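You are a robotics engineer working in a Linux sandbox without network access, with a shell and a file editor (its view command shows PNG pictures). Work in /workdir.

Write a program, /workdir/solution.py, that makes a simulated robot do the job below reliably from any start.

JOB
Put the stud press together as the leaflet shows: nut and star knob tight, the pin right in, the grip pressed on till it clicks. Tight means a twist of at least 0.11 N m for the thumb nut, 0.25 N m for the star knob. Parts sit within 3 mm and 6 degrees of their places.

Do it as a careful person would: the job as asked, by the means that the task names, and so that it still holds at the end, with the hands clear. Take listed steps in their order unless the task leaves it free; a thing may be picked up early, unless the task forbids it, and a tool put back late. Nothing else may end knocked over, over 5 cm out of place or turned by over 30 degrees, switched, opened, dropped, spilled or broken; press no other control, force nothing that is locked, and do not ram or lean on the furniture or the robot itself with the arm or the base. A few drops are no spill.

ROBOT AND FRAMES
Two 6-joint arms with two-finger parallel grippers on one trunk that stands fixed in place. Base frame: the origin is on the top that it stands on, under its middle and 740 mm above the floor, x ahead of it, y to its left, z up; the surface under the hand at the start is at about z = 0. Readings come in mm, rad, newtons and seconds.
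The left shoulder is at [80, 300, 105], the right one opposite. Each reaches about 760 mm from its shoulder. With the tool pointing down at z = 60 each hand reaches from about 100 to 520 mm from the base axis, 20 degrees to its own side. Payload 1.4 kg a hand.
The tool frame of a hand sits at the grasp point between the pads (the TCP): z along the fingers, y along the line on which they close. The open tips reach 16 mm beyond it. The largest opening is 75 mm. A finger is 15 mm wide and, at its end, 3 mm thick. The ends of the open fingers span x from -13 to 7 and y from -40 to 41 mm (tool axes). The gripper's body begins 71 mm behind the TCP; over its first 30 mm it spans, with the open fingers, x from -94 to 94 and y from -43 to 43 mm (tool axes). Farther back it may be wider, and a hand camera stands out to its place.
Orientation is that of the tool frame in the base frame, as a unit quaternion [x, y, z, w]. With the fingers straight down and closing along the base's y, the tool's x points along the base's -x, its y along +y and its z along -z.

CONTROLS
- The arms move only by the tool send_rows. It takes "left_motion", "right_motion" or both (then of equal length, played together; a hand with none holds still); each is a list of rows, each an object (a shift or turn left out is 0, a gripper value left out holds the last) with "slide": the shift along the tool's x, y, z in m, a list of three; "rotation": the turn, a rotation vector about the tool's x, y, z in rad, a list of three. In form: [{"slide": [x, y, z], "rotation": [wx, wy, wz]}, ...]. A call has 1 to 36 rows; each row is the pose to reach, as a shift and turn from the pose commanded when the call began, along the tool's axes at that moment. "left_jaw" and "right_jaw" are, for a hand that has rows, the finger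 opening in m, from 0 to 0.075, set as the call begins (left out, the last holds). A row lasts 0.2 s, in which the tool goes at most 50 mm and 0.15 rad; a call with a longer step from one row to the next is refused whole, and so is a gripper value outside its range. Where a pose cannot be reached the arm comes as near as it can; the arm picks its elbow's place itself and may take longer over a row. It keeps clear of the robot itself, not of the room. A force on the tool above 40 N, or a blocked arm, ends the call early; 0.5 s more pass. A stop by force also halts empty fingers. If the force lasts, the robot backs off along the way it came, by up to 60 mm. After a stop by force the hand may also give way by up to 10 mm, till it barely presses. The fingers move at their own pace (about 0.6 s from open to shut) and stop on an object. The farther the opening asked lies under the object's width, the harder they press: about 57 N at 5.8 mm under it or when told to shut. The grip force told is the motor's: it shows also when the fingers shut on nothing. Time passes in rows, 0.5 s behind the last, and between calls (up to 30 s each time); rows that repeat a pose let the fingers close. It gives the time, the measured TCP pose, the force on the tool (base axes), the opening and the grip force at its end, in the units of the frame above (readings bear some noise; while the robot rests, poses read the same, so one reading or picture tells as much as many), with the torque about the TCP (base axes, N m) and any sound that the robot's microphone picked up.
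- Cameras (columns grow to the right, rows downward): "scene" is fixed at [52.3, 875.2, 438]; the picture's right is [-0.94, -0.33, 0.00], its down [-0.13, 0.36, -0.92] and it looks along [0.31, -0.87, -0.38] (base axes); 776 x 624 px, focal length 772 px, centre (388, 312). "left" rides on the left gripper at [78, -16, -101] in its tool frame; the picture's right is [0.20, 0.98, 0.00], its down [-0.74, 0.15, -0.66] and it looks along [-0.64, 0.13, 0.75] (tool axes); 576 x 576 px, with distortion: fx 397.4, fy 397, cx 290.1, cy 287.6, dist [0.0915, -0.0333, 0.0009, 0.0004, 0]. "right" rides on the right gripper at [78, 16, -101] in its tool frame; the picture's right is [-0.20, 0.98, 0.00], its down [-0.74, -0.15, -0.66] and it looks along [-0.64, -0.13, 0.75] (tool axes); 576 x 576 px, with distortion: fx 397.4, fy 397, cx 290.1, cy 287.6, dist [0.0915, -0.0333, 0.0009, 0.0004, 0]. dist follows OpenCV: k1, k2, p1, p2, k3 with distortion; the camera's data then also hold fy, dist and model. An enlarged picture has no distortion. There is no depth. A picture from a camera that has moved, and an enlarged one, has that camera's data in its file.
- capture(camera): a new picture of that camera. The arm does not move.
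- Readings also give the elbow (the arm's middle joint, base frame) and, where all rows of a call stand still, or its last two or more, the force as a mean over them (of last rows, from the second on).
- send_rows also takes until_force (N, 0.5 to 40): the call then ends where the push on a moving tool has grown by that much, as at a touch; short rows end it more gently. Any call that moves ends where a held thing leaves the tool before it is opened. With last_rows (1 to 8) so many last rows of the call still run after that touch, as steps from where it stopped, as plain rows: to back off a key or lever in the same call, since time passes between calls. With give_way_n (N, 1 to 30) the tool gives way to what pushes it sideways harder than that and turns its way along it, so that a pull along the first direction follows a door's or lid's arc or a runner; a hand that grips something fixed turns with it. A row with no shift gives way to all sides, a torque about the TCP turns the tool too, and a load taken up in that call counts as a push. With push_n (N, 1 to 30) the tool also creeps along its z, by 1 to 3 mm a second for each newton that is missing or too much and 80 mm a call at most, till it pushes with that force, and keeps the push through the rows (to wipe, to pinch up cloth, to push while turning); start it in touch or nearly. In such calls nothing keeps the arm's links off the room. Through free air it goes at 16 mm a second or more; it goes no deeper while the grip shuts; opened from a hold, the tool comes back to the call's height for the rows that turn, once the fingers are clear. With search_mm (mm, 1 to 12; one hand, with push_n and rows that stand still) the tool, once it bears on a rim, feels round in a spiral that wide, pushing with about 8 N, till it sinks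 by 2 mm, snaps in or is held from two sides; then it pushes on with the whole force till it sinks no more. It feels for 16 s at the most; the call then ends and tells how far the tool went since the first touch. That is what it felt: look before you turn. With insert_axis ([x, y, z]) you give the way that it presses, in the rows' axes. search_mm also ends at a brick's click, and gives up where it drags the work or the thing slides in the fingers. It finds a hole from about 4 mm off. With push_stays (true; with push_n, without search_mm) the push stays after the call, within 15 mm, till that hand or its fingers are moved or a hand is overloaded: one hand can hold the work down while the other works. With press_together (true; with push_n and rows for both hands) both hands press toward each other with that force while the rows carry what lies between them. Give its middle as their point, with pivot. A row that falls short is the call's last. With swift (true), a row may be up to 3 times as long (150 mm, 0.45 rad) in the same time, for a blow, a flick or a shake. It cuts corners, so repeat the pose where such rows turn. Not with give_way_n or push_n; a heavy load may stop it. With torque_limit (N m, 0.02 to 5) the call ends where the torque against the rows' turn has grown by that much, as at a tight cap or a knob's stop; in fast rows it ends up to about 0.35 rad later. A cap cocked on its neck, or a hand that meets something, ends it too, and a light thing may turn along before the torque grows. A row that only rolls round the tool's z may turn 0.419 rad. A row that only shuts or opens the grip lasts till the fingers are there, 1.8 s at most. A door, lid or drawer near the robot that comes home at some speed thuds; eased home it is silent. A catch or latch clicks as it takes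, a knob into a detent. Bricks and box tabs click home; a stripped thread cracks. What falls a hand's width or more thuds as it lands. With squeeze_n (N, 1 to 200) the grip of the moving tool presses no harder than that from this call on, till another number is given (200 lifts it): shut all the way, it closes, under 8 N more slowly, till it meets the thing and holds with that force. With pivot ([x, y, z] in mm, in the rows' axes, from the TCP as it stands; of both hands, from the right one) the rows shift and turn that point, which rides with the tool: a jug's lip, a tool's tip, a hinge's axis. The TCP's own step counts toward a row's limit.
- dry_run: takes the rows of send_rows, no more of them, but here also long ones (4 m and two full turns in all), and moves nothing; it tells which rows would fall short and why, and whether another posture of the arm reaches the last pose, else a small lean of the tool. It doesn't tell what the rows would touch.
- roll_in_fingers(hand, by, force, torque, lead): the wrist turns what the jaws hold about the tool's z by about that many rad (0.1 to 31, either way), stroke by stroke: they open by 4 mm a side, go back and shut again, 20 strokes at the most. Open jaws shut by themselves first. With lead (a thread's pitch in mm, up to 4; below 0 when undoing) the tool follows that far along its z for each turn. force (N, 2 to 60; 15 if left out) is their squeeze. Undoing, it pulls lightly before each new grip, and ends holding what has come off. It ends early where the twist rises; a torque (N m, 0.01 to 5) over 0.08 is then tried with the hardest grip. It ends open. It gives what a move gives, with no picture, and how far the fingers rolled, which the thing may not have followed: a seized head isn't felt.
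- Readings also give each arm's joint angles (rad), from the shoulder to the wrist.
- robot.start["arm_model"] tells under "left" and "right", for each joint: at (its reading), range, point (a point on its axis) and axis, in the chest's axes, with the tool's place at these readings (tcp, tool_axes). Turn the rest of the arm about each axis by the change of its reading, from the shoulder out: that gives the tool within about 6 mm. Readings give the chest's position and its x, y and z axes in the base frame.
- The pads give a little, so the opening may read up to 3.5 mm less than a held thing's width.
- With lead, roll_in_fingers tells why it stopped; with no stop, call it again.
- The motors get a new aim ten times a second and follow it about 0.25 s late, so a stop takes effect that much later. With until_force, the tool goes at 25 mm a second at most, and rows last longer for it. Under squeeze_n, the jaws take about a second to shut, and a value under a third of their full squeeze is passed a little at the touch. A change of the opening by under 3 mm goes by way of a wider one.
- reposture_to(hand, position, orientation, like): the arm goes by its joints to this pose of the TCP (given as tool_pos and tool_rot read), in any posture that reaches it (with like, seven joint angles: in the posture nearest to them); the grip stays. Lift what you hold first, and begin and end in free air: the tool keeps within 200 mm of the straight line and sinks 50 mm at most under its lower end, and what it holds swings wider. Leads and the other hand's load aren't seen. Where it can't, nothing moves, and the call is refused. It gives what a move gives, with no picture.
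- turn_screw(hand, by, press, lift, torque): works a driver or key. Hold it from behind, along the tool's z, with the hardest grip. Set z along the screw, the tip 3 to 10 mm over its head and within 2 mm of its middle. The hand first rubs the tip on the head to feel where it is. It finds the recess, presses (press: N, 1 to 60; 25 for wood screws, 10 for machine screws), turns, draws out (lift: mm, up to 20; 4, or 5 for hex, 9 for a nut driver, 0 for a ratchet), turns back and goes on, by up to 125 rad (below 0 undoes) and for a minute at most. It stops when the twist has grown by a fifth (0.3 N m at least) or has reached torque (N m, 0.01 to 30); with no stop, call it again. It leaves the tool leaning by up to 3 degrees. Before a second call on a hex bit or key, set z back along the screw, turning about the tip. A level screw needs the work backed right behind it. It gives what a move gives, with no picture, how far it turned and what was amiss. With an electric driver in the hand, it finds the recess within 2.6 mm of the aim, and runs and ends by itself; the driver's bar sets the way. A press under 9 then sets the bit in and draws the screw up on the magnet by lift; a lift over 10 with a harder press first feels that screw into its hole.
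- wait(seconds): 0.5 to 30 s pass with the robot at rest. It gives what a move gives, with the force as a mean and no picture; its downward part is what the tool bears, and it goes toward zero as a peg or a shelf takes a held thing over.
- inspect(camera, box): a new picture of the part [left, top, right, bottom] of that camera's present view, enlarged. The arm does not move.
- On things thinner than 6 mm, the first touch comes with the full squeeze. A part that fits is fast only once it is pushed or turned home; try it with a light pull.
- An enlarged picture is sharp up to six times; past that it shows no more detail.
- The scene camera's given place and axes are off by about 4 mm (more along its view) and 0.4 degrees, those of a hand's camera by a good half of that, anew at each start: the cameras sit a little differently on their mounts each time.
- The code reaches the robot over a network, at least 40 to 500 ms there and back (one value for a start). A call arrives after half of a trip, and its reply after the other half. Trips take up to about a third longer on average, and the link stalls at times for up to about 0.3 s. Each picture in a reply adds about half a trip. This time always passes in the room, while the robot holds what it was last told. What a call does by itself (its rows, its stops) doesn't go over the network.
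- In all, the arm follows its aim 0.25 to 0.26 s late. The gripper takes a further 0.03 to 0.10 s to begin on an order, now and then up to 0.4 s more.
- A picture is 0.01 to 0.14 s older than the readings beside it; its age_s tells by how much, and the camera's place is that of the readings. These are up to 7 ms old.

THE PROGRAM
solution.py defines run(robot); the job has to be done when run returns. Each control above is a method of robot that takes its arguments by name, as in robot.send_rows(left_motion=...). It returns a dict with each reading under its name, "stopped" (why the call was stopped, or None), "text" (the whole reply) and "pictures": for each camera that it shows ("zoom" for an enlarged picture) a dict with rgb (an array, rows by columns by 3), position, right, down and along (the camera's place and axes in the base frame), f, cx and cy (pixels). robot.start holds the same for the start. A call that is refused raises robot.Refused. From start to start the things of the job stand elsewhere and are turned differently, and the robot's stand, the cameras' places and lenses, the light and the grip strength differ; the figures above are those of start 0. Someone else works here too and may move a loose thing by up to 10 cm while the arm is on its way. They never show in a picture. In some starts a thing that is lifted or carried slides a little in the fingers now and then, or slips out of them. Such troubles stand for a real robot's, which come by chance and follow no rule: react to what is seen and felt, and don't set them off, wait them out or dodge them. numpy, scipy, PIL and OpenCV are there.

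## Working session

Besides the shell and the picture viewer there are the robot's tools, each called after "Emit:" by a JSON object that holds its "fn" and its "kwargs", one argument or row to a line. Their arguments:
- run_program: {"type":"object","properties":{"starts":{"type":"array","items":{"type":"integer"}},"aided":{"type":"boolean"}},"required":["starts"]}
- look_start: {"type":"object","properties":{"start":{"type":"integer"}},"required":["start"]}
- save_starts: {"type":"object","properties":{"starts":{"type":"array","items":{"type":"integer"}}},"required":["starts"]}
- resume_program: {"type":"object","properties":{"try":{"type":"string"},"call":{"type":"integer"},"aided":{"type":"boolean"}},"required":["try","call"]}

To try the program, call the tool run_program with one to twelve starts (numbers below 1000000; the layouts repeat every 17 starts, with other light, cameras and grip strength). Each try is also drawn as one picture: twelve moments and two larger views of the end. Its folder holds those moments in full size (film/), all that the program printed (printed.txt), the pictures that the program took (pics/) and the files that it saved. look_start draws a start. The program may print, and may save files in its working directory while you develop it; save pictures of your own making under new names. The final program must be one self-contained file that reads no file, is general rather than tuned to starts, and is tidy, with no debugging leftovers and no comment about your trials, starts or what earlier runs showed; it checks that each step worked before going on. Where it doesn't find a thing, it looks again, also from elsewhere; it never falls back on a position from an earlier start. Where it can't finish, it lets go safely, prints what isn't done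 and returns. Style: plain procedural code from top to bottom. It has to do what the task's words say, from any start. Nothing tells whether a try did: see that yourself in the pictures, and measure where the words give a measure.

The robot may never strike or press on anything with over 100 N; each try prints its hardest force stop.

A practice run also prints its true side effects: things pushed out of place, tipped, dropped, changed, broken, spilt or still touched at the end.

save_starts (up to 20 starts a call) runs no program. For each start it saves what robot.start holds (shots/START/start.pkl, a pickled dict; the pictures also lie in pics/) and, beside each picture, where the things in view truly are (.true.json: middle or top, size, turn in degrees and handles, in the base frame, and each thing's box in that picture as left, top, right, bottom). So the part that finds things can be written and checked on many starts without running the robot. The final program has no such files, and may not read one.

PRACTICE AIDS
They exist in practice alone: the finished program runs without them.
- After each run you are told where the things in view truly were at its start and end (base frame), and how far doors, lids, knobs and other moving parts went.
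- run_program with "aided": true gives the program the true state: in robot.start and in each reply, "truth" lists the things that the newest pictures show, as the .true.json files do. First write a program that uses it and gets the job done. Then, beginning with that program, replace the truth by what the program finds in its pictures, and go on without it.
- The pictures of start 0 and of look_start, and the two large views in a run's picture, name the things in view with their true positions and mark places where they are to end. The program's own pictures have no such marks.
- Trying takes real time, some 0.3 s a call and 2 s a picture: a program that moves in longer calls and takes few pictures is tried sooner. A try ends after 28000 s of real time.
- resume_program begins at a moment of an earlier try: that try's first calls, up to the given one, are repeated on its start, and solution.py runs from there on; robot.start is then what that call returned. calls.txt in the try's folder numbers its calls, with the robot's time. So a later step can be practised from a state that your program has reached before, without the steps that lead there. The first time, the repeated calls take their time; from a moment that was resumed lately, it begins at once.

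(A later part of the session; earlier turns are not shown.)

```bash
cd /workdir && cat src/13_assembling.py
```

```text
# ---------------------------------------------------------------- fitting parts

GENTLE = 27.0
LEVER_PLAY = 3.5 * DEG


def anchor(cell, view, host):
    """Corrects a view's pose so that a fixed piece of the press lies in the picture where it is known to be."""
    axes, sights = view.pose[:3, :3], sights_of(cell, host, [view])
    spread = block_diag(axes * [1.5, 1.5, 0.1], 0.01 * DEG * axes)
    starts = [host.pose, *shifted(host.pose, arc((0, 0), 3.5, 0, 315, 8) @ axes.T[:2])]
    found = max((fit_shape(host.shape, start, sights, spread, (3.0, 1.5, 0.7), host.pose) for start in starts),
                key=lambda place: edge_match(host.shape, place, sights)[0] - 0.008 * norm((place - host.pose)[:3, 3]))
    match, length = edge_match(host.shape, found, sights)
    log('   anchor', view.camera, match, length, (found - host.pose)[:3, 3])  #DEV
    if match > 0.25 and length > 40:
        view.pose = host.pose @ inverse(found) @ view.pose
    return view


def agree_with(cell, views, host):
    """Makes views agree with a part's host. The lever has play in its fork, so it is measured anew first."""
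    if host.name == "lever":
        match, place = refit(host, sights_of(cell, host, views), loose(1.5, 1.5, 1.5, 0.2))
        log('   lever', match, difference(place, host.pose) / [1, 1, 1, DEG, DEG, DEG])  #DEV
        if match > 0.25:
            host.pose = place
    return [anchor(cell, view, host) for view in views]


def seat_views(cell, thing, arms, middle, reach=42.0):
    """Enlarged pictures round a point of the press from these hands, made to agree with the part's host."""
    host = cell.things[STEPS[thing.name].host]
    reach *= 2 if host.name == "lever" else 1
    return agree_with(cell, [look(cell, arm, middle + reach * np.r_[np.eye(3), -np.eye(3)]) for arm in arms], host)


def post_watcher(cell, arm, thing):
    """Brings the other hand's camera to watch from the side as a held part is fitted. Gives the arms that can look."""
    step, watcher, (seat, way) = STEPS[thing.name], cell.arms[OTHER[arm.name]], seat_of(cell, thing)
    if watcher.stays:
        return [arm, watcher]
    mouth = seat[:3, 3] + way * (0 if thing.name == "lever" else step.depth)
    own = unit(np.cross(way, np.cross(camera_pose(arm, arm.joints)[:3, 3] - mouth, way)))
    points = mouth + np.outer(np.linspace(8, HOVER + 14, 40), way) + RANDOM.uniform(-7, 7, (40, 3))
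    angles = np.linspace(*stroke_ends(cell, arm, thing), 6) if step.twist else np.zeros(1)
    tools = seat @ turn(Z, angles) @ inverse(arm.grasp)
    arm.booked = list(joints_for(arm, np.r_[tools, tools[:1] @ pose(-BACK * Z)]))
    posted = go_and_see(cell, watcher, points, screens_for(cell, [thing]), lambda ways: 2 * (ways @ own) ** 2 + 2 * abs(ways @ way - 0.3))
    arm.booked = []
    return [arm, watcher] if posted else [arm]


def tool_at(cell, arm, out):
    """The tool's pose with the held part so far out from its place. The ram goes by way of where the spring stands."""
    seat, way = seat_of(cell, arm.holds)
    if arm.holds.name == "ram":
        seat = shifted(seat, (cell.things["spring"].pose - seat)[:3, 3] * [1, 1, 0] * np.interp(out, [82, 94], [0, 0.7]))
    return shifted(seat, way * out) @ inverse(arm.grasp)


def line_up(cell, arm, lookers, out, within, free):
    """Runs the held part up to so far out from its place till the cameras see it come there, but for the free direction.

    Gives what it still misses by.
    """
    for attempt in range(7):
        goal = tool_at(cell, arm, out)
        trace(cell, arm, joints_for(arm, goal) + arm.run_up)
        measure_grasp(cell, arm, seat_views(cell, arm.holds, lookers, arm.holds.pose[:3, 3]))
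        miss = difference(tool_at(cell, arm, out) @ arm.grasp, arm.holds.pose)
        log('   line', miss / [1, 1, 1, DEG, DEG, DEG])  #DEV
        correct(arm, goal, 0.6 if attempt else 1.0)
        across = norm(np.cross(miss[:3], free))
        if attempt and across < max(within, 0.2 * attempt) and norm(miss[:3]) < 2 and norm(miss[3:]) < 1.5 * DEG:
            break
    return across


def feel_round(cell, arm, goal, way, push):
    """Leads the soft arm round in a widening spiral, so that a part that bears on a rim slips into the hole."""
    across = unit(np.cross(way, RANDOM.normal(size=3)))
    shifts = rot(np.outer(np.arange(30) * 0.7, way)) @ across * np.r_[np.linspace(1.5, 5 + push, 27), 3, 1.5, 0][:, None]
    trace(cell, arm, joints_for(arm, shifted(goal, shifts)), -push * way)


def feed_in(cell, arm, lookers, mouth):
    """Tries the held part in a mouth so far out from its place and, if it enters, feeds it on, pushing where it sticks.

    Gives how far it is still out.
    """
    thing, step, (seat, way) = arm.holds, STEPS[arm.holds.name], seat_of(cell, arm.holds)
    trace(cell, arm, joints_for(arm, tool_at(cell, arm, max(mouth - 4.5, -1.0))) + arm.run_up)
    pushes = [push for push in (0, 0, 1.5, 3, 6, 9, 13, 18, 24, 30) if push <= step.push]
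    before, stuck, cell.clicked = mouth, 0, False
    while True:
        if thing.name == "lever":
            measure_grasp(cell, arm, seat_views(cell, thing, lookers, thing.pose[:3, 3]))
        out = off_seat(cell, thing)[0]
        log('   feed', pushes[stuck], out, difference(thing.pose, seat) / [1, 1, 1, DEG, DEG, DEG], arm.force)  #DEV
        stuck = max(stuck - 2, 0) if out < before - 2.3 else stuck + 1
        home = cell.clicked if thing.name == "grip" else out < (step.caught if step.twist else step.short + 0.8)
        entered = out < mouth - (10 if thing.name == "grip" else 2.3)
        if home or stuck >= (len(pushes) if entered else 1 if mouth in (0, 100) else 3):
            return out
        goal, before = tool_at(cell, arm, max(out - (4 if stuck else 8), step.short - 2)), min(out, before)
        if stuck and pushes[stuck] < 5 and out > step.caught:
            feel_round(cell, arm, goal, way, pushes[stuck])
        else:
            slide(cell, arm, goal, 2.5, push=-pushes[stuck] * way)


def bring_to_press(cell, arm, tool):
    """Carries the held part to just off its place, which has this tool pose. Gives the arms whose cameras see it."""
    thing, step = arm.holds, STEPS[arm.holds.name]
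    thing.spin = inverse(cell.things[step.host].pose @ step.seat) @ tool @ arm.grasp
    hover = tool_at(cell, arm, step.depth + HOVER)
    park(cell, cell.arms[OTHER[arm.name]])
    travel(cell, arm, joints_for(arm, hover))
    settle(cell, arm, hover, 2.0)
    lookers = post_watcher(cell, arm, thing)
    measure_grasp(cell, arm, [look(cell, each, outline_of(thing)) for each in lookers])
    snapshot(cell, 'hover ' + thing.name)  #DEV
    return lookers


def insert(cell, arm, lookers):
    """Puts the held part into its place. Where it meets a second rim on the way, it is lined up anew."""
    thing, step = arm.holds, STEPS[arm.holds.name]
    mouth, way = step.depth, seat_of(cell, thing)[1]
    for _ in range(6):
        arm.run_up = run_up(arm, tool_at(cell, arm, mouth), way)
        line_up(cell, arm, lookers, mouth + 3.5, 0.8, way)
        out = feed_in(cell, arm, lookers, mouth)
        if out < step.caught:
            return
        mouth = out + 0.5 if 12 < out < mouth - 6 else mouth
    raise Trouble(f"the {thing.name} would not go in")


def fetch_and_insert(cell, thing):
    """Gives the arm that now holds the part in its place, and the arms whose cameras see it."""
    arm, tool = fetch(cell, thing)
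    snapshot(cell, 'held ' + thing.name)  #DEV
    lookers = bring_to_press(cell, arm, tool)
    insert(cell, arm, lookers)
    return arm, lookers


def inspect_seat(cell, thing, lookers):
    """Measures a part that was let go on the press. Tells whether it is there."""
    middle, reach = outline_of(thing).mean(axis=0), max(42.0, thing.shape.radius)
    sights = sights_of(cell, thing, seat_views(cell, thing, lookers, middle, reach))
    thing.pose = max(spun(thing, thing.pose), key=lambda guess: edge_match(
        thing.shape, fit_shape(thing.shape, guess, sights, loose(1, 8, 1, 0.5)), sights))
    match, thing.pose = refit(thing, sights, loose(2, 3 if len(thing.turns) == 1 else 12, 2, 1))
    log('  seated', thing.name, 'match', match, np.array(off_seat(cell, thing)) / [1, 1, DEG], difference(thing.pose, seat_of(cell, thing)[0]) / [1, 1, 1, DEG, DEG, DEG])  #DEV
    show(cell, 'seated', sights, thing, thing.pose)  #DEV
    return match > 0.3


def sits(cell, thing, within=None):
    """Whether a part is right in its place or, given a distance, about in line with it and no farther out than that.

    Only the spring has no stud or bore to centre it.
    """
    out, beside, askew = off_seat(cell, thing)
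    within, play = (within, 1.8) if within else (min(STEPS[thing.name].caught + 0.3, 2.4), 1.0)
    return -2.5 * play < out < within and beside < (2.4 if thing.name == "spring" else 4.3) and askew < 5.5 * DEG * play


def stroke_gap(thing):
    return 2 * norm(thing.shape.corners[:, :2]).max() + LEAVE - 1


def stroke_ends(cell, arm, thing):
    """The angles between which the hand has room to turn a part on its thread."""
    angles, space = np.arange(-120, 121, 4) * DEG, surroundings(cell, arm, [thing.name], alone=True)
    joints = joints_for(arm, seat_of(cell, thing)[0] @ turn(Z, angles) @ inverse(arm.grasp))
    ease = np.minimum(50 * joint_room(joints) - 2, clearance(cell, space, arm, joints, stroke_gap(thing)))
    stretches = ndimage.label(ease >= min(ease[24:31].min(), 1.0))[0]
    low, high = angles[stretches == stretches[30]][[0, -1]]
    return low, min(high, low + 144 * DEG)


def screw_on(cell, arm, lookers):
    """Turns the held part down its thread stroke by stroke, till the wrist has twice felt it tight.

    The fingers squeeze only so hard that they slip before the thread comes to harm.
    """
    thing, step, (seat, way) = arm.holds, STEPS[arm.holds.name], seat_of(cell, arm.holds)
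    (low, high), grasp = stroke_ends(cell, arm, thing), shifted(arm.grasp, -Y * arm.grasp[1, 3])
    log('  strokes', low / DEG, high / DEG)  #DEV

    def sweep(start, end, waits, **options):
        angles = np.r_[[start] * waits, np.linspace(start, end, int(abs(end - start) / 0.13) + 2)]
        return trace(cell, arm, joints_for(arm, shifted(seat, way * max(out, 0)) @ turn(Z, angles) @ inverse(grasp)), **options)

    arm.holds, out, squeeze, twists = None, off_seat(cell, thing)[0], GENTLE, []
    advance, turned, tight = step.pitch * (high - low) / (2 * np.pi), 0.0, 0
    for stroke in range(int((step.depth + 6) / advance)):
        stopped = sweep(high if stroke else 0.0, low, 0, push=-way * 3 * (out > step.caught - 2.5), torque_limit=1.2 * step.twist)
        twists.append((arm.torque + np.cross((arm.tool - seat)[:3, 3], arm.force) / 1000) @ way)
        tight += stopped or twists[-1] - np.clip(np.median(twists), -0.03, 0.08) > step.twist
        out, turned = out - advance, turned + high - low
        log('   turn', stroke, out, 'twist', twists[-1], arm.force, arm.gap, arm.squeeze, (unchain(inverse(arm.foot) @ arm.aim) - arm.motors) / DEG)  #DEV
        sweep(low, high, 3, jaw=stroke_gap(thing))
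        if tight == 2 or turned > (6 if out < 3 else 12):
            thing.pose = shifted(thing.pose, way * (max(out, 0) - off_seat(cell, thing)[0]))
            if not (inspect_seat(cell, thing, lookers) and sits(cell, thing, step.depth)):
                raise Trouble(f"the {thing.name} is not on its thread")
            if tight == 2 and sits(cell, thing):
                return
            if off_seat(cell, thing)[0] > out + 0.6 * step.pitch and sits(cell, thing):
                squeeze *= 1.3
            out, turned, tight = off_seat(cell, thing)[0], 0.0, tight * sits(cell, thing)
        jaws(cell, arm, 0, min(squeeze, 200))
        if not -8 < arm.gap - arm.width < 5:
            raise Trouble(f"the {thing.name} is not on its thread")
    raise Trouble(f"the {thing.name} would not come tight")


def push_home(cell, thing, push):
    """Presses on a part's end with the shut fingertips."""
    way, out = seat_of(cell, thing)[1], off_seat(cell, thing)[0]
    tools = fingertip_poses(apply(seat_of(cell, thing)[0], Z * thing.shape.corners[:, 2].max()), -way, 4000)
    costs = [handling_costs(cell, arm, surroundings(cell, arm, [thing.name], alone=True), tools, 0.0, (out + HOVER) * way)
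             + 3 * angle_between(tools[:, :3, 2], -way) for arm in cell.arms.values()]
    if not np.isfinite(np.min(costs)):
        raise Trouble(f"the {thing.name} cannot be reached")
    side, k = divmod(np.argmin(costs), len(tools))
    arm, tool = cell.arms[HANDS[side]], tools[k]
    park(cell, cell.arms[OTHER[arm.name]])
    travel(cell, arm, joints_for(arm, shifted(tool, (out + HOVER) * way)), 1.0)
    settle(cell, arm, shifted(tool, (out + 7) * way), 1.0)
    slide(cell, arm, shifted(tool, (out - 2) * way), 2.0)
    for share in (0.5, 1.0):
        slide(cell, arm, tool, 2.0, push=-way * share * push)
        log('   push', difference(arm.tool, tool)[:3], arm.force)  #DEV
    slide(cell, arm, shifted(tool, (out + HOVER) * way))


def press_in(cell, thing, within):
    """Presses a part that is on its way in till it is seen to be right in and, if it is the grip, has clicked."""
    host = cell.things[STEPS[thing.name].host]
    shown = [thing, host] if host.name == "lever" else [thing]
    for attempt in range(5):
        middle = outline_of(thing).mean(axis=0)
        outline = np.r_[middle + 50 * np.eye(3), middle - 50 * np.eye(3), outline_of(shown[-1])]
        views = look_round(cell, shown, outline, 2, across=[1.5 * seat_of(cell, thing)[1]])
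        riding = inverse(host.pose) @ thing.pose
        sights = sights_of(cell, thing, agree_with(cell, views, host))
        thing.pose = host.pose @ riding
        match, thing.pose = refit(thing, sights, loose(2, 1, 1))
        log('  pressed', match, np.array(off_seat(cell, thing)) / [1, 1, DEG], cell.clicked)  #DEV
        show(cell, 'seated', sights, thing, thing.pose)  #DEV
        if match < 0.3 or not on_press(cell, thing):
            thing.fitted = thing.checked = False
            raise Trouble(f"the {thing.name} is not where it was put")
        if off_seat(cell, thing)[0] < within and (cell.clicked or thing.name != "grip"):
            return
        push_home(cell, thing, STEPS[thing.name].push * min(attempt + 1, 3) / 3)
        thing.pose = seat_of(cell, thing)[0]
    raise Trouble(f"the {thing.name} would not go right in")


def take_in_place(cell, thing):
    """Takes hold of a part that is already on its thread. Gives the arm."""
    out, way = off_seat(cell, thing)[0], seat_of(cell, thing)[1]
    arm, costs, tools = min(((arm, *seat_options(cell, arm, thing, thing.grasps)) for arm in cell.arms.values()),
                            key=lambda option: option[1].min())
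    grasp, spin = np.unravel_index(costs.argmin(), costs.shape)
    arm.grasp, arm.width = thing.grasps.poses[grasp], thing.grasps.widths[grasp]
    thing.spin = thing.spin @ inverse(seat_of(cell, thing)[0]) @ tools[grasp, spin] @ arm.grasp
    tool = shifted(tools[grasp, spin], way * max(out, 0))
    park(cell, cell.arms[OTHER[arm.name]])
    travel(cell, arm, joints_for(arm, tool @ pose(-BACK * Z)), stroke_gap(thing))
    settle(cell, arm, tool @ pose(-BACK * Z), 1.5)
    settle(cell, arm, tool, 1.0, 3)
    jaws(cell, arm, 0, GENTLE)
    arm.holds, thing.pose = thing, arm.tool @ arm.grasp
    return arm


def in_place(cell, thing, within=None):
    """Whether a part that no hand holds is already on the press, as after it has slipped into its place."""
    if holder_of(cell, thing):
        return False
    locate(cell, thing)
    return sits(cell, thing, within)


def confirm(cell, thing, lookers):
    """Makes sure that a part sits in its place."""
    if not (inspect_seat(cell, thing, lookers) and sits(cell, thing)):
        thing.fitted = thing.checked = False
        raise Trouble(f"the {thing.name} does not sit right")


def leave_in_place(cell, arm, thing, lookers):
    back_off(cell, arm, max(arm.gap, arm.width + LEAVE))
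    confirm(cell, thing, lookers)


def fit_part(cell, thing):
    """Fetches a part, puts it in its place and makes sure that it sits there."""
    if not in_place(cell, thing):
        arm, lookers = fetch_and_insert(cell, thing)
        leave_in_place(cell, arm, thing, lookers)
    thing.fitted = True


def fit_ram(cell, ram):
    """Puts the ram through spring and bore, and lets go of it only if the spring is still there to bear it."""
    spring = cell.things["spring"]
    if not in_place(cell, ram):
        arm, tool = fetch(cell, ram)
        snapshot(cell, 'held ram')  #DEV
        lookers = bring_to_press(cell, arm, tool)
        confirm(cell, spring, lookers)
        insert(cell, arm, lookers)
        confirm(cell, spring, lookers)
        leave_in_place(cell, arm, ram, lookers)
    ram.fitted = True


def fit_threaded(cell, thing):
    """Fetches the nut or the knob, sets it on its stud and screws it tight."""
    if in_place(cell, thing, STEPS[thing.name].depth + 2):
        arm = take_in_place(cell, thing)
        lookers = post_watcher(cell, arm, thing)
    else:
        arm, lookers = fetch_and_insert(cell, thing)
    screw_on(cell, arm, lookers)
    leave_in_place(cell, arm, thing, lookers)
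    if thing.name == "knob":
        remeasure(cell, cell.things["head"], loose(1, 2, 0.2, 0.1))
    thing.fitted = True


def remeasure(cell, thing, spread):
    """Measures a fitted part from several sides, as others are to go onto it."""
    thing.pose = seat_of(cell, thing)[0]
    views = look_round(cell, [thing], outline_of(thing), 3)
    views = [anchor(cell, view, cell.things[STEPS[thing.name].host]) for view in views]
    match, place = refit(thing, sights_of(cell, thing, views), spread)
    log('  again', thing.name, match, difference(place, seat_of(cell, thing)[0]) / [1, 1, 1, DEG, DEG, DEG])  #DEV
    show(cell, 'seated', sights_of(cell, thing, views), thing, place)  #DEV
    if match > 0.3:
        thing.pose = place


def reserve_room(cell):
    """Chooses a posture for the hand with the pin that leaves the hand with the lever a good one too."""
    (left, right), lever, pin = cell.arms.values(), cell.things["lever"], cell.things["pin"]
    left.reserved, options = [], [(np.inf, [])]
    costs, tools = seat_options(cell, right, lever, lever.grasps)
    for k in np.argsort(costs[:, 0])[:40:5]:
        right.reserved = [joints_for(right, tools[k, 0])]
        pin_costs, pin_tools = seat_options(cell, left, pin, pin.grasps)
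        tool = pin_tools.reshape(-1, 4, 4)[pin_costs.argmin()]
        options.append((costs[k, 0] + pin_costs.min(), joints_for(left, shifted(tool, np.outer([0, 45], seat_of(cell, pin)[1])))))
    log('  reserve', [round(float(option[0]), 1) for option in options])  #DEV
    left.reserved, right.reserved = min(options, key=lambda option: option[0])[1], []


def fit_lever(cell, lever):
    """The lever would tip out of its fork, so the right hand goes on holding it there; the left has the pin ready."""
    (left, right), pin = cell.arms.values(), cell.things["pin"]
    if not holder_of(cell, lever):
        if not left.holds:
            locate(cell, pin)
            if lying_options(cell, left, pin, pin.grasps, pin.pose[None], lift_for(cell, pin))[0].min() > 4:
                fetch(cell, pin)
        if left.holds:
            set_aside(cell, left)
        reserve_room(cell)
    right.reserved = [joints_for(right, fetch(cell, lever)[1])]
    snapshot(cell, 'got lever')  #DEV
    fetch(cell, pin)
    lookers = fetch_and_insert(cell, lever)[1]
    if line_up(cell, right, lookers, 0.0, 0.6, seat_of(cell, pin)[1]) > 1.8:
        raise Trouble("the lever's hole is not in line with the fork's")
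    right.stays = lever.fitted = True


def fit_pin(cell, pin):
    """Puts the pin through fork and lever, lets go of both, and presses the pin right in."""
    left, right = cell.arms.values()
    if not in_place(cell, pin, 12.0 if right.stays else 22.0):
        if not right.stays:
            cell.things["lever"].fitted = False
            raise Trouble("the lever is without its pin")
        fetch_and_insert(cell, pin)
        back_off(cell, left, left.width + LEAVE)
    if right.stays:
        back_off(cell, right, right.width + SPARE)
    left.reserved = right.reserved = []
    snapshot(cell, 'pin in')  #DEV
    press_in(cell, pin, 1.2)
    pin.fitted = True


def set_straight(cell):
    """Head and lever have some play from side to side. If one stands askew, leads it back by the grip and says so."""
    base, head, lever, grip = [cell.things[name] for name in ("base", "head", "lever", "grip")]
    remeasure(cell, head, loose(1, 2, 0.2, 0.1))
    remeasure(cell, lever, loose(0.5, 3))
    grip.pose = seat_of(cell, grip)[0]
    head_angle, (angle, _, _, aside) = base.pose[:3, 1] @ head.pose[:3, 0], (inverse(base.pose) @ lever.pose)[1]
    stops = [-np.sign(head_angle) * LEVER_PLAY, 0.0] if abs(head_angle) > 1.2 * DEG else [0.0]
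    arm, costs, tools = min(((arm, *lying_options(cell, arm, grip, grip.grasps, grip.pose[None], 3 * Z))
                             for arm in cell.arms.values()), key=lambda option: option[1].min())
    log('  straight', head_angle / DEG, angle / DEG, apply(inverse(base.pose) @ grip.pose, 40 * Z)[1], arm.name, costs.min())  #DEV
    if len(stops) == 1 and abs(apply(inverse(base.pose) @ grip.pose, 40 * Z)[1]) < 1.8 or np.isinf(costs.min()):
        return False
    tool, width = tools[0, costs.argmin()], grip.grasps.widths[costs.argmin()]
    park(cell, cell.arms[OTHER[arm.name]])
    travel(cell, arm, joints_for(arm, tool @ pose(-BACK * Z)), width + SPARE)
    on_lever = inverse(lever.pose) @ take_hold(cell, arm, grip, inverse(tool) @ grip.pose, width) @ inverse(arm.grasp)
    for lever.pose in [nudged(lever.pose, np.r_[-aside * base.pose[:3, 1], 0, 0, stop - angle]) for stop in stops]:
        settle(cell, arm, lever.pose @ on_lever, 0.6, 3)
        log('   led', arm.force)  #DEV
    back_off(cell, arm, width + SPARE)
    return True


def fit_grip(cell, grip):
    """Slides the grip onto the lever and presses it on till it clicks.

    Then sees to it that the pin has not worked its way out and that all stands straight.
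    """
    remeasure(cell, cell.things["lever"], loose(0.5, 3))
    if not in_place(cell, grip, 25.0):
        arm = fetch_and_insert(cell, grip)[0]
        back_off(cell, arm, arm.width + LEAVE)
        if cell.clicked:
            grip.pose = seat_of(cell, grip)[0]
    snapshot(cell, 'grip on')  #DEV
    for last in (False, False, True):
        press_in(cell, grip, 2.5)
        press_in(cell, cell.things["pin"], 1.2)
        if last or not set_straight(cell):
            break
    grip.fitted = True
```

```bash
cd /workdir && cat src/12_handling.py src/14_job.py
```

```text
# ---------------------------------------------------------------- taking, passing on and putting down


def measure_grasp(cell, arm, views):
    """Finds how the part lies in the fingers; it may have slid or swung between the pads."""
    thing, axes = arm.holds, arm.tool[:3, :3]
    sights = sights_of(cell, thing, views)
    shifts, swings = ([2, 1, 2], [0.3, 4, 0.3]) if len(views) > 1 else ([1, 0.1, 1], [0.05, 3, 0.05])
    swings = axes * swings * DEG
    spread = np.block([[axes * shifts, np.cross(swings.T, (thing.pose - arm.tool)[:3, 3]).T], [np.zeros((3, 3)), swings]])
    match, place = refit(thing, sights, spread)
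    log('  grasp', thing.name, len(views), 'match', match, difference(inverse(arm.tool) @ place, arm.grasp) / [1, 1, 1, DEG, DEG, DEG], 'gap', arm.gap)  #DEV
    show(cell, 'grasp', sights, thing, place)  #DEV
    if match > 0.25:
        arm.grasp, thing.pose = inverse(arm.tool) @ place, place


def take_hold(cell, arm, thing, grasp, width):
    """From in front of a part: makes sure that it is still there, goes in and shuts the fingers on it.

    Gives the pose in which it was seen.
    """
    giver = cell.arms[OTHER[arm.name]]
    settle(cell, arm, thing.pose @ inverse(grasp) @ pose(-BACK * Z), 1.5)
    views = [look(cell, each, outline_of(thing)) for each in (arm, giver) if each is arm or each.holds is thing]
    sights = sights_of(cell, thing, views)
    place = refit(thing, sights, loose(2, 1) if len(views) > 1 else loose(2, 1, 0.02, 0.01))[1]
    match, length = edge_match(thing.shape, place, sights)
    log('  hover', thing.name, arm.name, 'match', match, length, difference(place, thing.pose) / [1, 1, 1, DEG, DEG, DEG])  #DEV
    show(cell, 'hover', sights, thing, place)  #DEV
    if match < 0.38 - 0.02 * thing.failures and length > 15:
        raise Trouble(f"the {thing.name} is no longer where it was")
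    settle(cell, arm, place @ inverse(grasp) @ pose(-2 * Z), 1.0, 3)
    slide(cell, arm, place @ inverse(grasp))
    jaws(cell, arm, 0)
    log('  shut', arm.gap, 'of', width, arm.squeeze, difference(arm.tool, place @ inverse(grasp)) / [1, 1, 1, DEG, DEG, DEG])  #DEV
    if not max(width - 6, 0.1 * width) < arm.gap < width + 3:
        back_off(cell, arm, width + SPARE)
        raise Trouble(f"the fingers missed the {thing.name}")
    arm.holds, arm.grasp, arm.width = thing, grasp, width
    return place


def back_off(cell, arm, gap):
    """Lets go and draws the hand back along its axis."""
    let_go(cell, arm, gap)
    slide(cell, arm, arm.tool @ pose(-BACK * Z))
    arm.came.append(arm.meant)


def pick_up(cell, arm, thing, tool, width):
    lift = lift_for(cell, thing)
    park(cell, cell.arms[OTHER[arm.name]])
    travel(cell, arm, joints_for(arm, tool @ pose(-BACK * Z)), width + SPARE)
    thing.checked, thing.handled = False, True
    take_hold(cell, arm, thing, inverse(tool) @ thing.pose, width)
    goal = shifted(arm.tool, lift)
    slide(cell, arm, goal, 3.0)
    arm.came.append(arm.meant)
    settle(cell, arm, goal, 3.0)
    measure_grasp(cell, arm, [look(cell, arm, outline_of(thing))])


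def put_down(cell, arm, tool):
    """Sets the held part on the bench, with the hand in about this pose."""
    place = tool @ arm.grasp
    park(cell, cell.arms[OTHER[arm.name]])
    travel(cell, arm, joints_for(arm, shifted(tool, 30 * Z)))
    settle(cell, arm, shifted(tool, 20 * Z), 1.5)
    measure_grasp(cell, arm, [look(cell, arm, outline_of(arm.holds))])
    settle(cell, arm, shifted(place, 5 * Z) @ inverse(arm.grasp), 1.0)
    slide(cell, arm, shifted(place, -2 * Z) @ inverse(arm.grasp), 1.5)
    thing = arm.holds
    back_off(cell, arm, arm.width + SPARE)
    thing.pose = place


def hand_over(cell, giver, place, grasp, width):
    taker, thing = cell.arms[OTHER[giver.name]], giver.holds
    park(cell, taker)
    travel(cell, giver, joints_for(giver, place @ inverse(giver.grasp)))
    measure_grasp(cell, giver, [look(cell, giver, outline_of(thing))])
    settle(cell, giver, place @ inverse(giver.grasp), 2.0)
    travel(cell, taker, joints_for(taker, thing.pose @ inverse(grasp) @ pose(-BACK * Z)), width + SPARE)
    take_hold(cell, taker, thing, grasp, width)
    taker.came.append(taker.meant)
    back_off(cell, giver, giver.width + LEAVE)
    measure_grasp(cell, taker, [look(cell, arm, outline_of(thing)) for arm in (taker, giver)])


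def fingertip_poses(point, way, count):
    """Tool poses that have the shut fingertips at a point, and that point more or less along the way."""
    axes = Rotation.random(count, RANDOM).as_matrix()
    return pose(point, axes[axes[:, :, 2] @ way > 0.4]) @ pose([-1.5, 0, -16])


def useful_shoves(cell, thing, arms):
    """Level shifts for which a lying part has room and after which it can be picked up, with their costs, best first."""
    others, core = standing_things(cell, [thing.name]), apply(thing.pose, thing.shape.core[:100])
    shoves = rot(np.outer(RANDOM.uniform(0, 2 * np.pi, 90), Z)) @ X * RANDOM.uniform(20, 50 + thing.shape.radius, (90, 1))
    shoves = shoves[[unexplained(others, np.linspace(core, core + shove, 8).reshape(-1, 3), 0.1).mean() > 0.97 for shove in shoves]]
    costs = np.min([lying_options(cell, arm, thing, thing.grasps, shifted(thing.pose, 0.7 * shoves), 30 * Z)[0]
                    for arm in arms], axis=(0, 2)) + 0.03 * norm(shoves)
    return [(costs[k], shoves[k]) for k in np.argsort(costs) if np.isfinite(costs[k])]


def shove_free(cell, thing):
    """Pushes a part that the fingers cannot get round to where they can, with the shut fingertips."""
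    arms, best = [arm for arm in cell.arms.values() if not arm.holds], (np.inf,)
    middle, skin = apply(thing.pose, thing.shape.middle), apply(thing.pose, thing.shape.skin)
    spaces = {arm.name: [surroundings(cell, arm, without, alone=True) for without in ([], [thing.name])] for arm in arms}
    for cost, shove in useful_shoves(cell, thing, arms):
        way = unit(shove)
        behind = ((skin - middle) @ way)[abs((skin - middle) @ np.cross(way, Z)) < 6].min() - 9
        tools = fingertip_poses([*(middle + behind * way)[:2], max(skin[:, 2].min(), 0) + 4.5], -Z, 700)
        for arm in arms if cost < best[0] - 2 else []:
            with_it, without_it = spaces[arm.name]
            costs = (cost + handling_costs(cell, arm, with_it, tools, 0.0, 30 * Z) + tools[:, 2, 2] + 1
                     + handling_costs(cell, arm, without_it, shifted(tools, shove), 0.0, -shove / 2))
            if costs.min() < best[0]:
                best = (costs.min(), arm, tools[costs.argmin()], shove)
    if np.isinf(best[0]):
        raise Trouble(f"the {thing.name} cannot be reached")
    _, arm, tool, shove = best
    log(' shove', thing.name, best[0], arm.name, shove, tool[:3, 2])  #DEV
    park(cell, cell.arms[OTHER[arm.name]])
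    travel(cell, arm, joints_for(arm, tool @ pose(-BACK * Z)), 1.0)
    thing.pose, thing.checked, thing.handled = shifted(thing.pose, shove - 5 * unit(shove)), False, True
    settle(cell, arm, tool @ pose(-BACK * Z), 1.5)
    settle(cell, arm, tool, 1.5, 2)
    slide(cell, arm, shifted(tool, shove), 1.5)
    back_off(cell, arm, 1.0)


def holder_of(cell, thing):
    return next((arm for arm in cell.arms.values() if arm.holds is thing), None)


def present_grasp(arm):
    return Record(poses=arm.grasp[None], widths=np.array([arm.width]), costs=np.zeros(1))


def best_pick(cell, thing, plan):
    """The cheapest way to pick a lying part up: its cost, the move and the move's arguments."""
    options = []
    for arm in cell.arms.values():
        if not arm.holds:
            costs, tools = lying_options(cell, arm, thing, thing.grasps, thing.pose[None], lift_for(cell, thing))
            k = np.argmin(costs[0] + plan.values[arm.name])
            options.append((costs[0, k] + plan.values[arm.name][k], pick_up, (arm, thing, tools[0, k], thing.grasps.widths[k])))
    return min(options, key=lambda option: option[0])


def best_carry(cell, arm, plan, haste):
    """The cheapest thing to do with a held part: its cost, the move (None: fit it) and the move's arguments."""
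    thing, held = arm.holds, present_grasp(arm)
    costs, tools = seat_options(cell, arm, thing, held)
    options = [(costs.min() - haste, None, (arm, tools[0, costs.argmin()]))]
    if len(plan.places):
        costs, tools = lying_options(cell, arm, thing, held, plan.places, 30 * Z)
        k = np.argmin(costs[:, 0] + plan.onward)
        options.append((costs[k, 0] + plan.onward[k], put_down, (arm, tools[k, 0])))
    if plan.passing:
        costs, grasps = side_by_side(cell, arm, thing, held)
        values = costs[0] + plan.values[OTHER[arm.name]]
        for k in np.argsort(values)[:40]:
            grasp, width = grasps[k], thing.grasps.widths[k]
            if values[k] < min(option[0] for option in options) and (place := meeting_pose(cell, arm, grasp, width)) is not None:
                options.append((values[k], hand_over, (arm, place, grasp, width)))
    return min(options, key=lambda option: option[0])


def fetch(cell, thing):
    """Gets a part into a grasp in which it can be fitted. Gives the arm, and the tool's pose with the part in place."""
    plan = make_plan(cell, thing, 0)
    for moves in range(12):
        arm = holder_of(cell, thing)
        if not arm:
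            locate(cell, thing)
        for count in (24, 90, None):
            cost, move, arguments = best_carry(cell, arm, plan, 0.7 * moves) if arm else best_pick(cell, thing, plan)
            if count is None or cost < (np.inf if len(plan.places) > 24 else 16 if len(plan.places) else 11 if plan.passing else 7):
                break
            plan = make_plan(cell, thing, count)
        log(' plan', thing.name, cost, move and move.__name__, arguments[0].name, len(plan.places))  #DEV
        if np.isinf(cost) and np.isinf(list(plan.values.values())).all():
            break
        if np.isinf(cost) and arm:
            set_aside(cell, arm)
        elif np.isinf(cost):
            shove_free(cell, thing)
        elif move is None:
            return arguments
        else:
            move(cell, *arguments)
    raise Trouble(f"no way was found to get the {thing.name} to its place")


def set_aside(cell, arm):
    """Puts what a hand holds on a free place of the bench, on an edge if it cannot be laid flat."""
    for tilt in (0.0, 0.2, 0.6):
        places = free_places(cell, arm.holds, 400)
        places = nudged(places, RANDOM.normal(size=(len(places), 6)) * [0, 0, 0, tilt, tilt, 0])
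        places[:, 2, 3] -= apply(places, arm.holds.shape.corners)[..., 2].min(axis=1)
        costs, tools = lying_options(cell, arm, arm.holds, present_grasp(arm), places, 30 * Z)
        if np.isfinite(costs.min(initial=np.inf)):
            return put_down(cell, arm, tools[costs.argmin(), 0])
    raise Trouble(f"there is no place to put the {arm.holds.name} down")
# ---------------------------------------------------------------- the job

PATIENCE = 7


def new_cell(robot):
    """All that is known of the robot and the bench."""
    start, shapes = robot.start, {**hand_shapes(), **press_shapes()}
    cell = Record(robot=robot, arms={hand: new_arm(start, hand) for hand in HANDS}, shapes=shapes, bench={},
                  lenses={hand: new_view(start["pictures"][hand], hand) for hand in HANDS},
                  things={name: new_thing(shapes, name) for name in THINGS}, clutter=np.zeros((1, 3)),
                  walls=np.array([(0, -1, 0, -500.0)]), clicked=False)
    take_readings(cell, start)
    return cell


def unfold(cell):
    """Lifts the hands from where they start."""
    for arm in cell.arms.values():
        swing(cell, arm, np.array([0, -0.2, 1.26, 1.6, 0, 0]), jaw=4)
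        swing(cell, arm, PARK)


def get_bearings(cell, base):
    """Calibrates the arms, finds the things and measures the press's base."""
    views = survey(cell)
    if not calibrate(cell, views):
        raise Trouble("the pictures of the bench do not agree")
    for view in views:
        arm = cell.arms[view.camera]
        view.screens = hand_pieces(cell, arm, true_chain(arm, view.joints)[0], view.gap)[:3]
    take_readings(cell, cell.robot.wait(seconds=0.5))
    keep(cell, 'survey', views)  #DEV
    search(cell, views, base)
    locate(cell, base)
    base.fitted = True


def clear_up(cell, empty_hands):
    """Gets the arms back into free air after trouble and, if need be, puts down what they hold."""
    take_readings(cell, cell.robot.wait(seconds=0.5))
    pin = cell.things["pin"]
    for arm in cell.arms.values():
        if empty_hands and arm.stays:
            if pin.pose is not None and not holder_of(cell, pin) and sits(cell, pin, 20):
                back_off(cell, arm, arm.width + SPARE)
            else:
                arm.stays = arm.holds.fitted = False
        retreat(cell, arm)
    for arm in cell.arms.values():
        if empty_hands and arm.holds:
            set_aside(cell, arm)


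def attempt(cell, action, *arguments, tries=1):
    """Tells whether an action went through without trouble in so many tries."""
    for _ in range(tries):
        try:
            action(cell, *arguments)
            return True
        except (Trouble, cell.robot.Refused) as trouble:
            print("Trouble:", trouble)
            log('TROUBLE', trouble)  #DEV
    return False


def run(robot):
    cell = resumed(robot)  #DEV
    if not cell:  #DEV
        cell = new_cell(Counted(robot))  #DEV
        attempt(cell, unfold, tries=2)  #DEV
    #FINAL cell = new_cell(robot)
    #FINAL attempt(cell, unfold, tries=2)
    actions = {"base": get_bearings, "nut": fit_threaded, "knob": fit_threaded, "ram": fit_ram, "lever": fit_lever,
               "pin": fit_pin, "grip": fit_grip}
    order = [cell.things[name] for name in ("base", *STEPS)]
    while (thing := next((thing for thing in order if not thing.fitted), None)) and thing.failures < PATIENCE:
        if thing.name not in PLAN: break  #DEV
        snapshot(cell, 'before ' + thing.name)  #DEV
        if not attempt(cell, actions.get(thing.name, fit_part), thing):
            thing.failures += 1
            attempt(cell, clear_up, thing.failures % 2 == 0, tries=3)
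    attempt(cell, clear_up, True, tries=3)
    for arm in cell.arms.values():
        attempt(cell, park, arm, tries=3)
    missing = [STEPS[name].title for name in STEPS if not cell.things[name].fitted]
    print("Not done: " + ", ".join(missing) + "." if missing else "The press is put together.")
```

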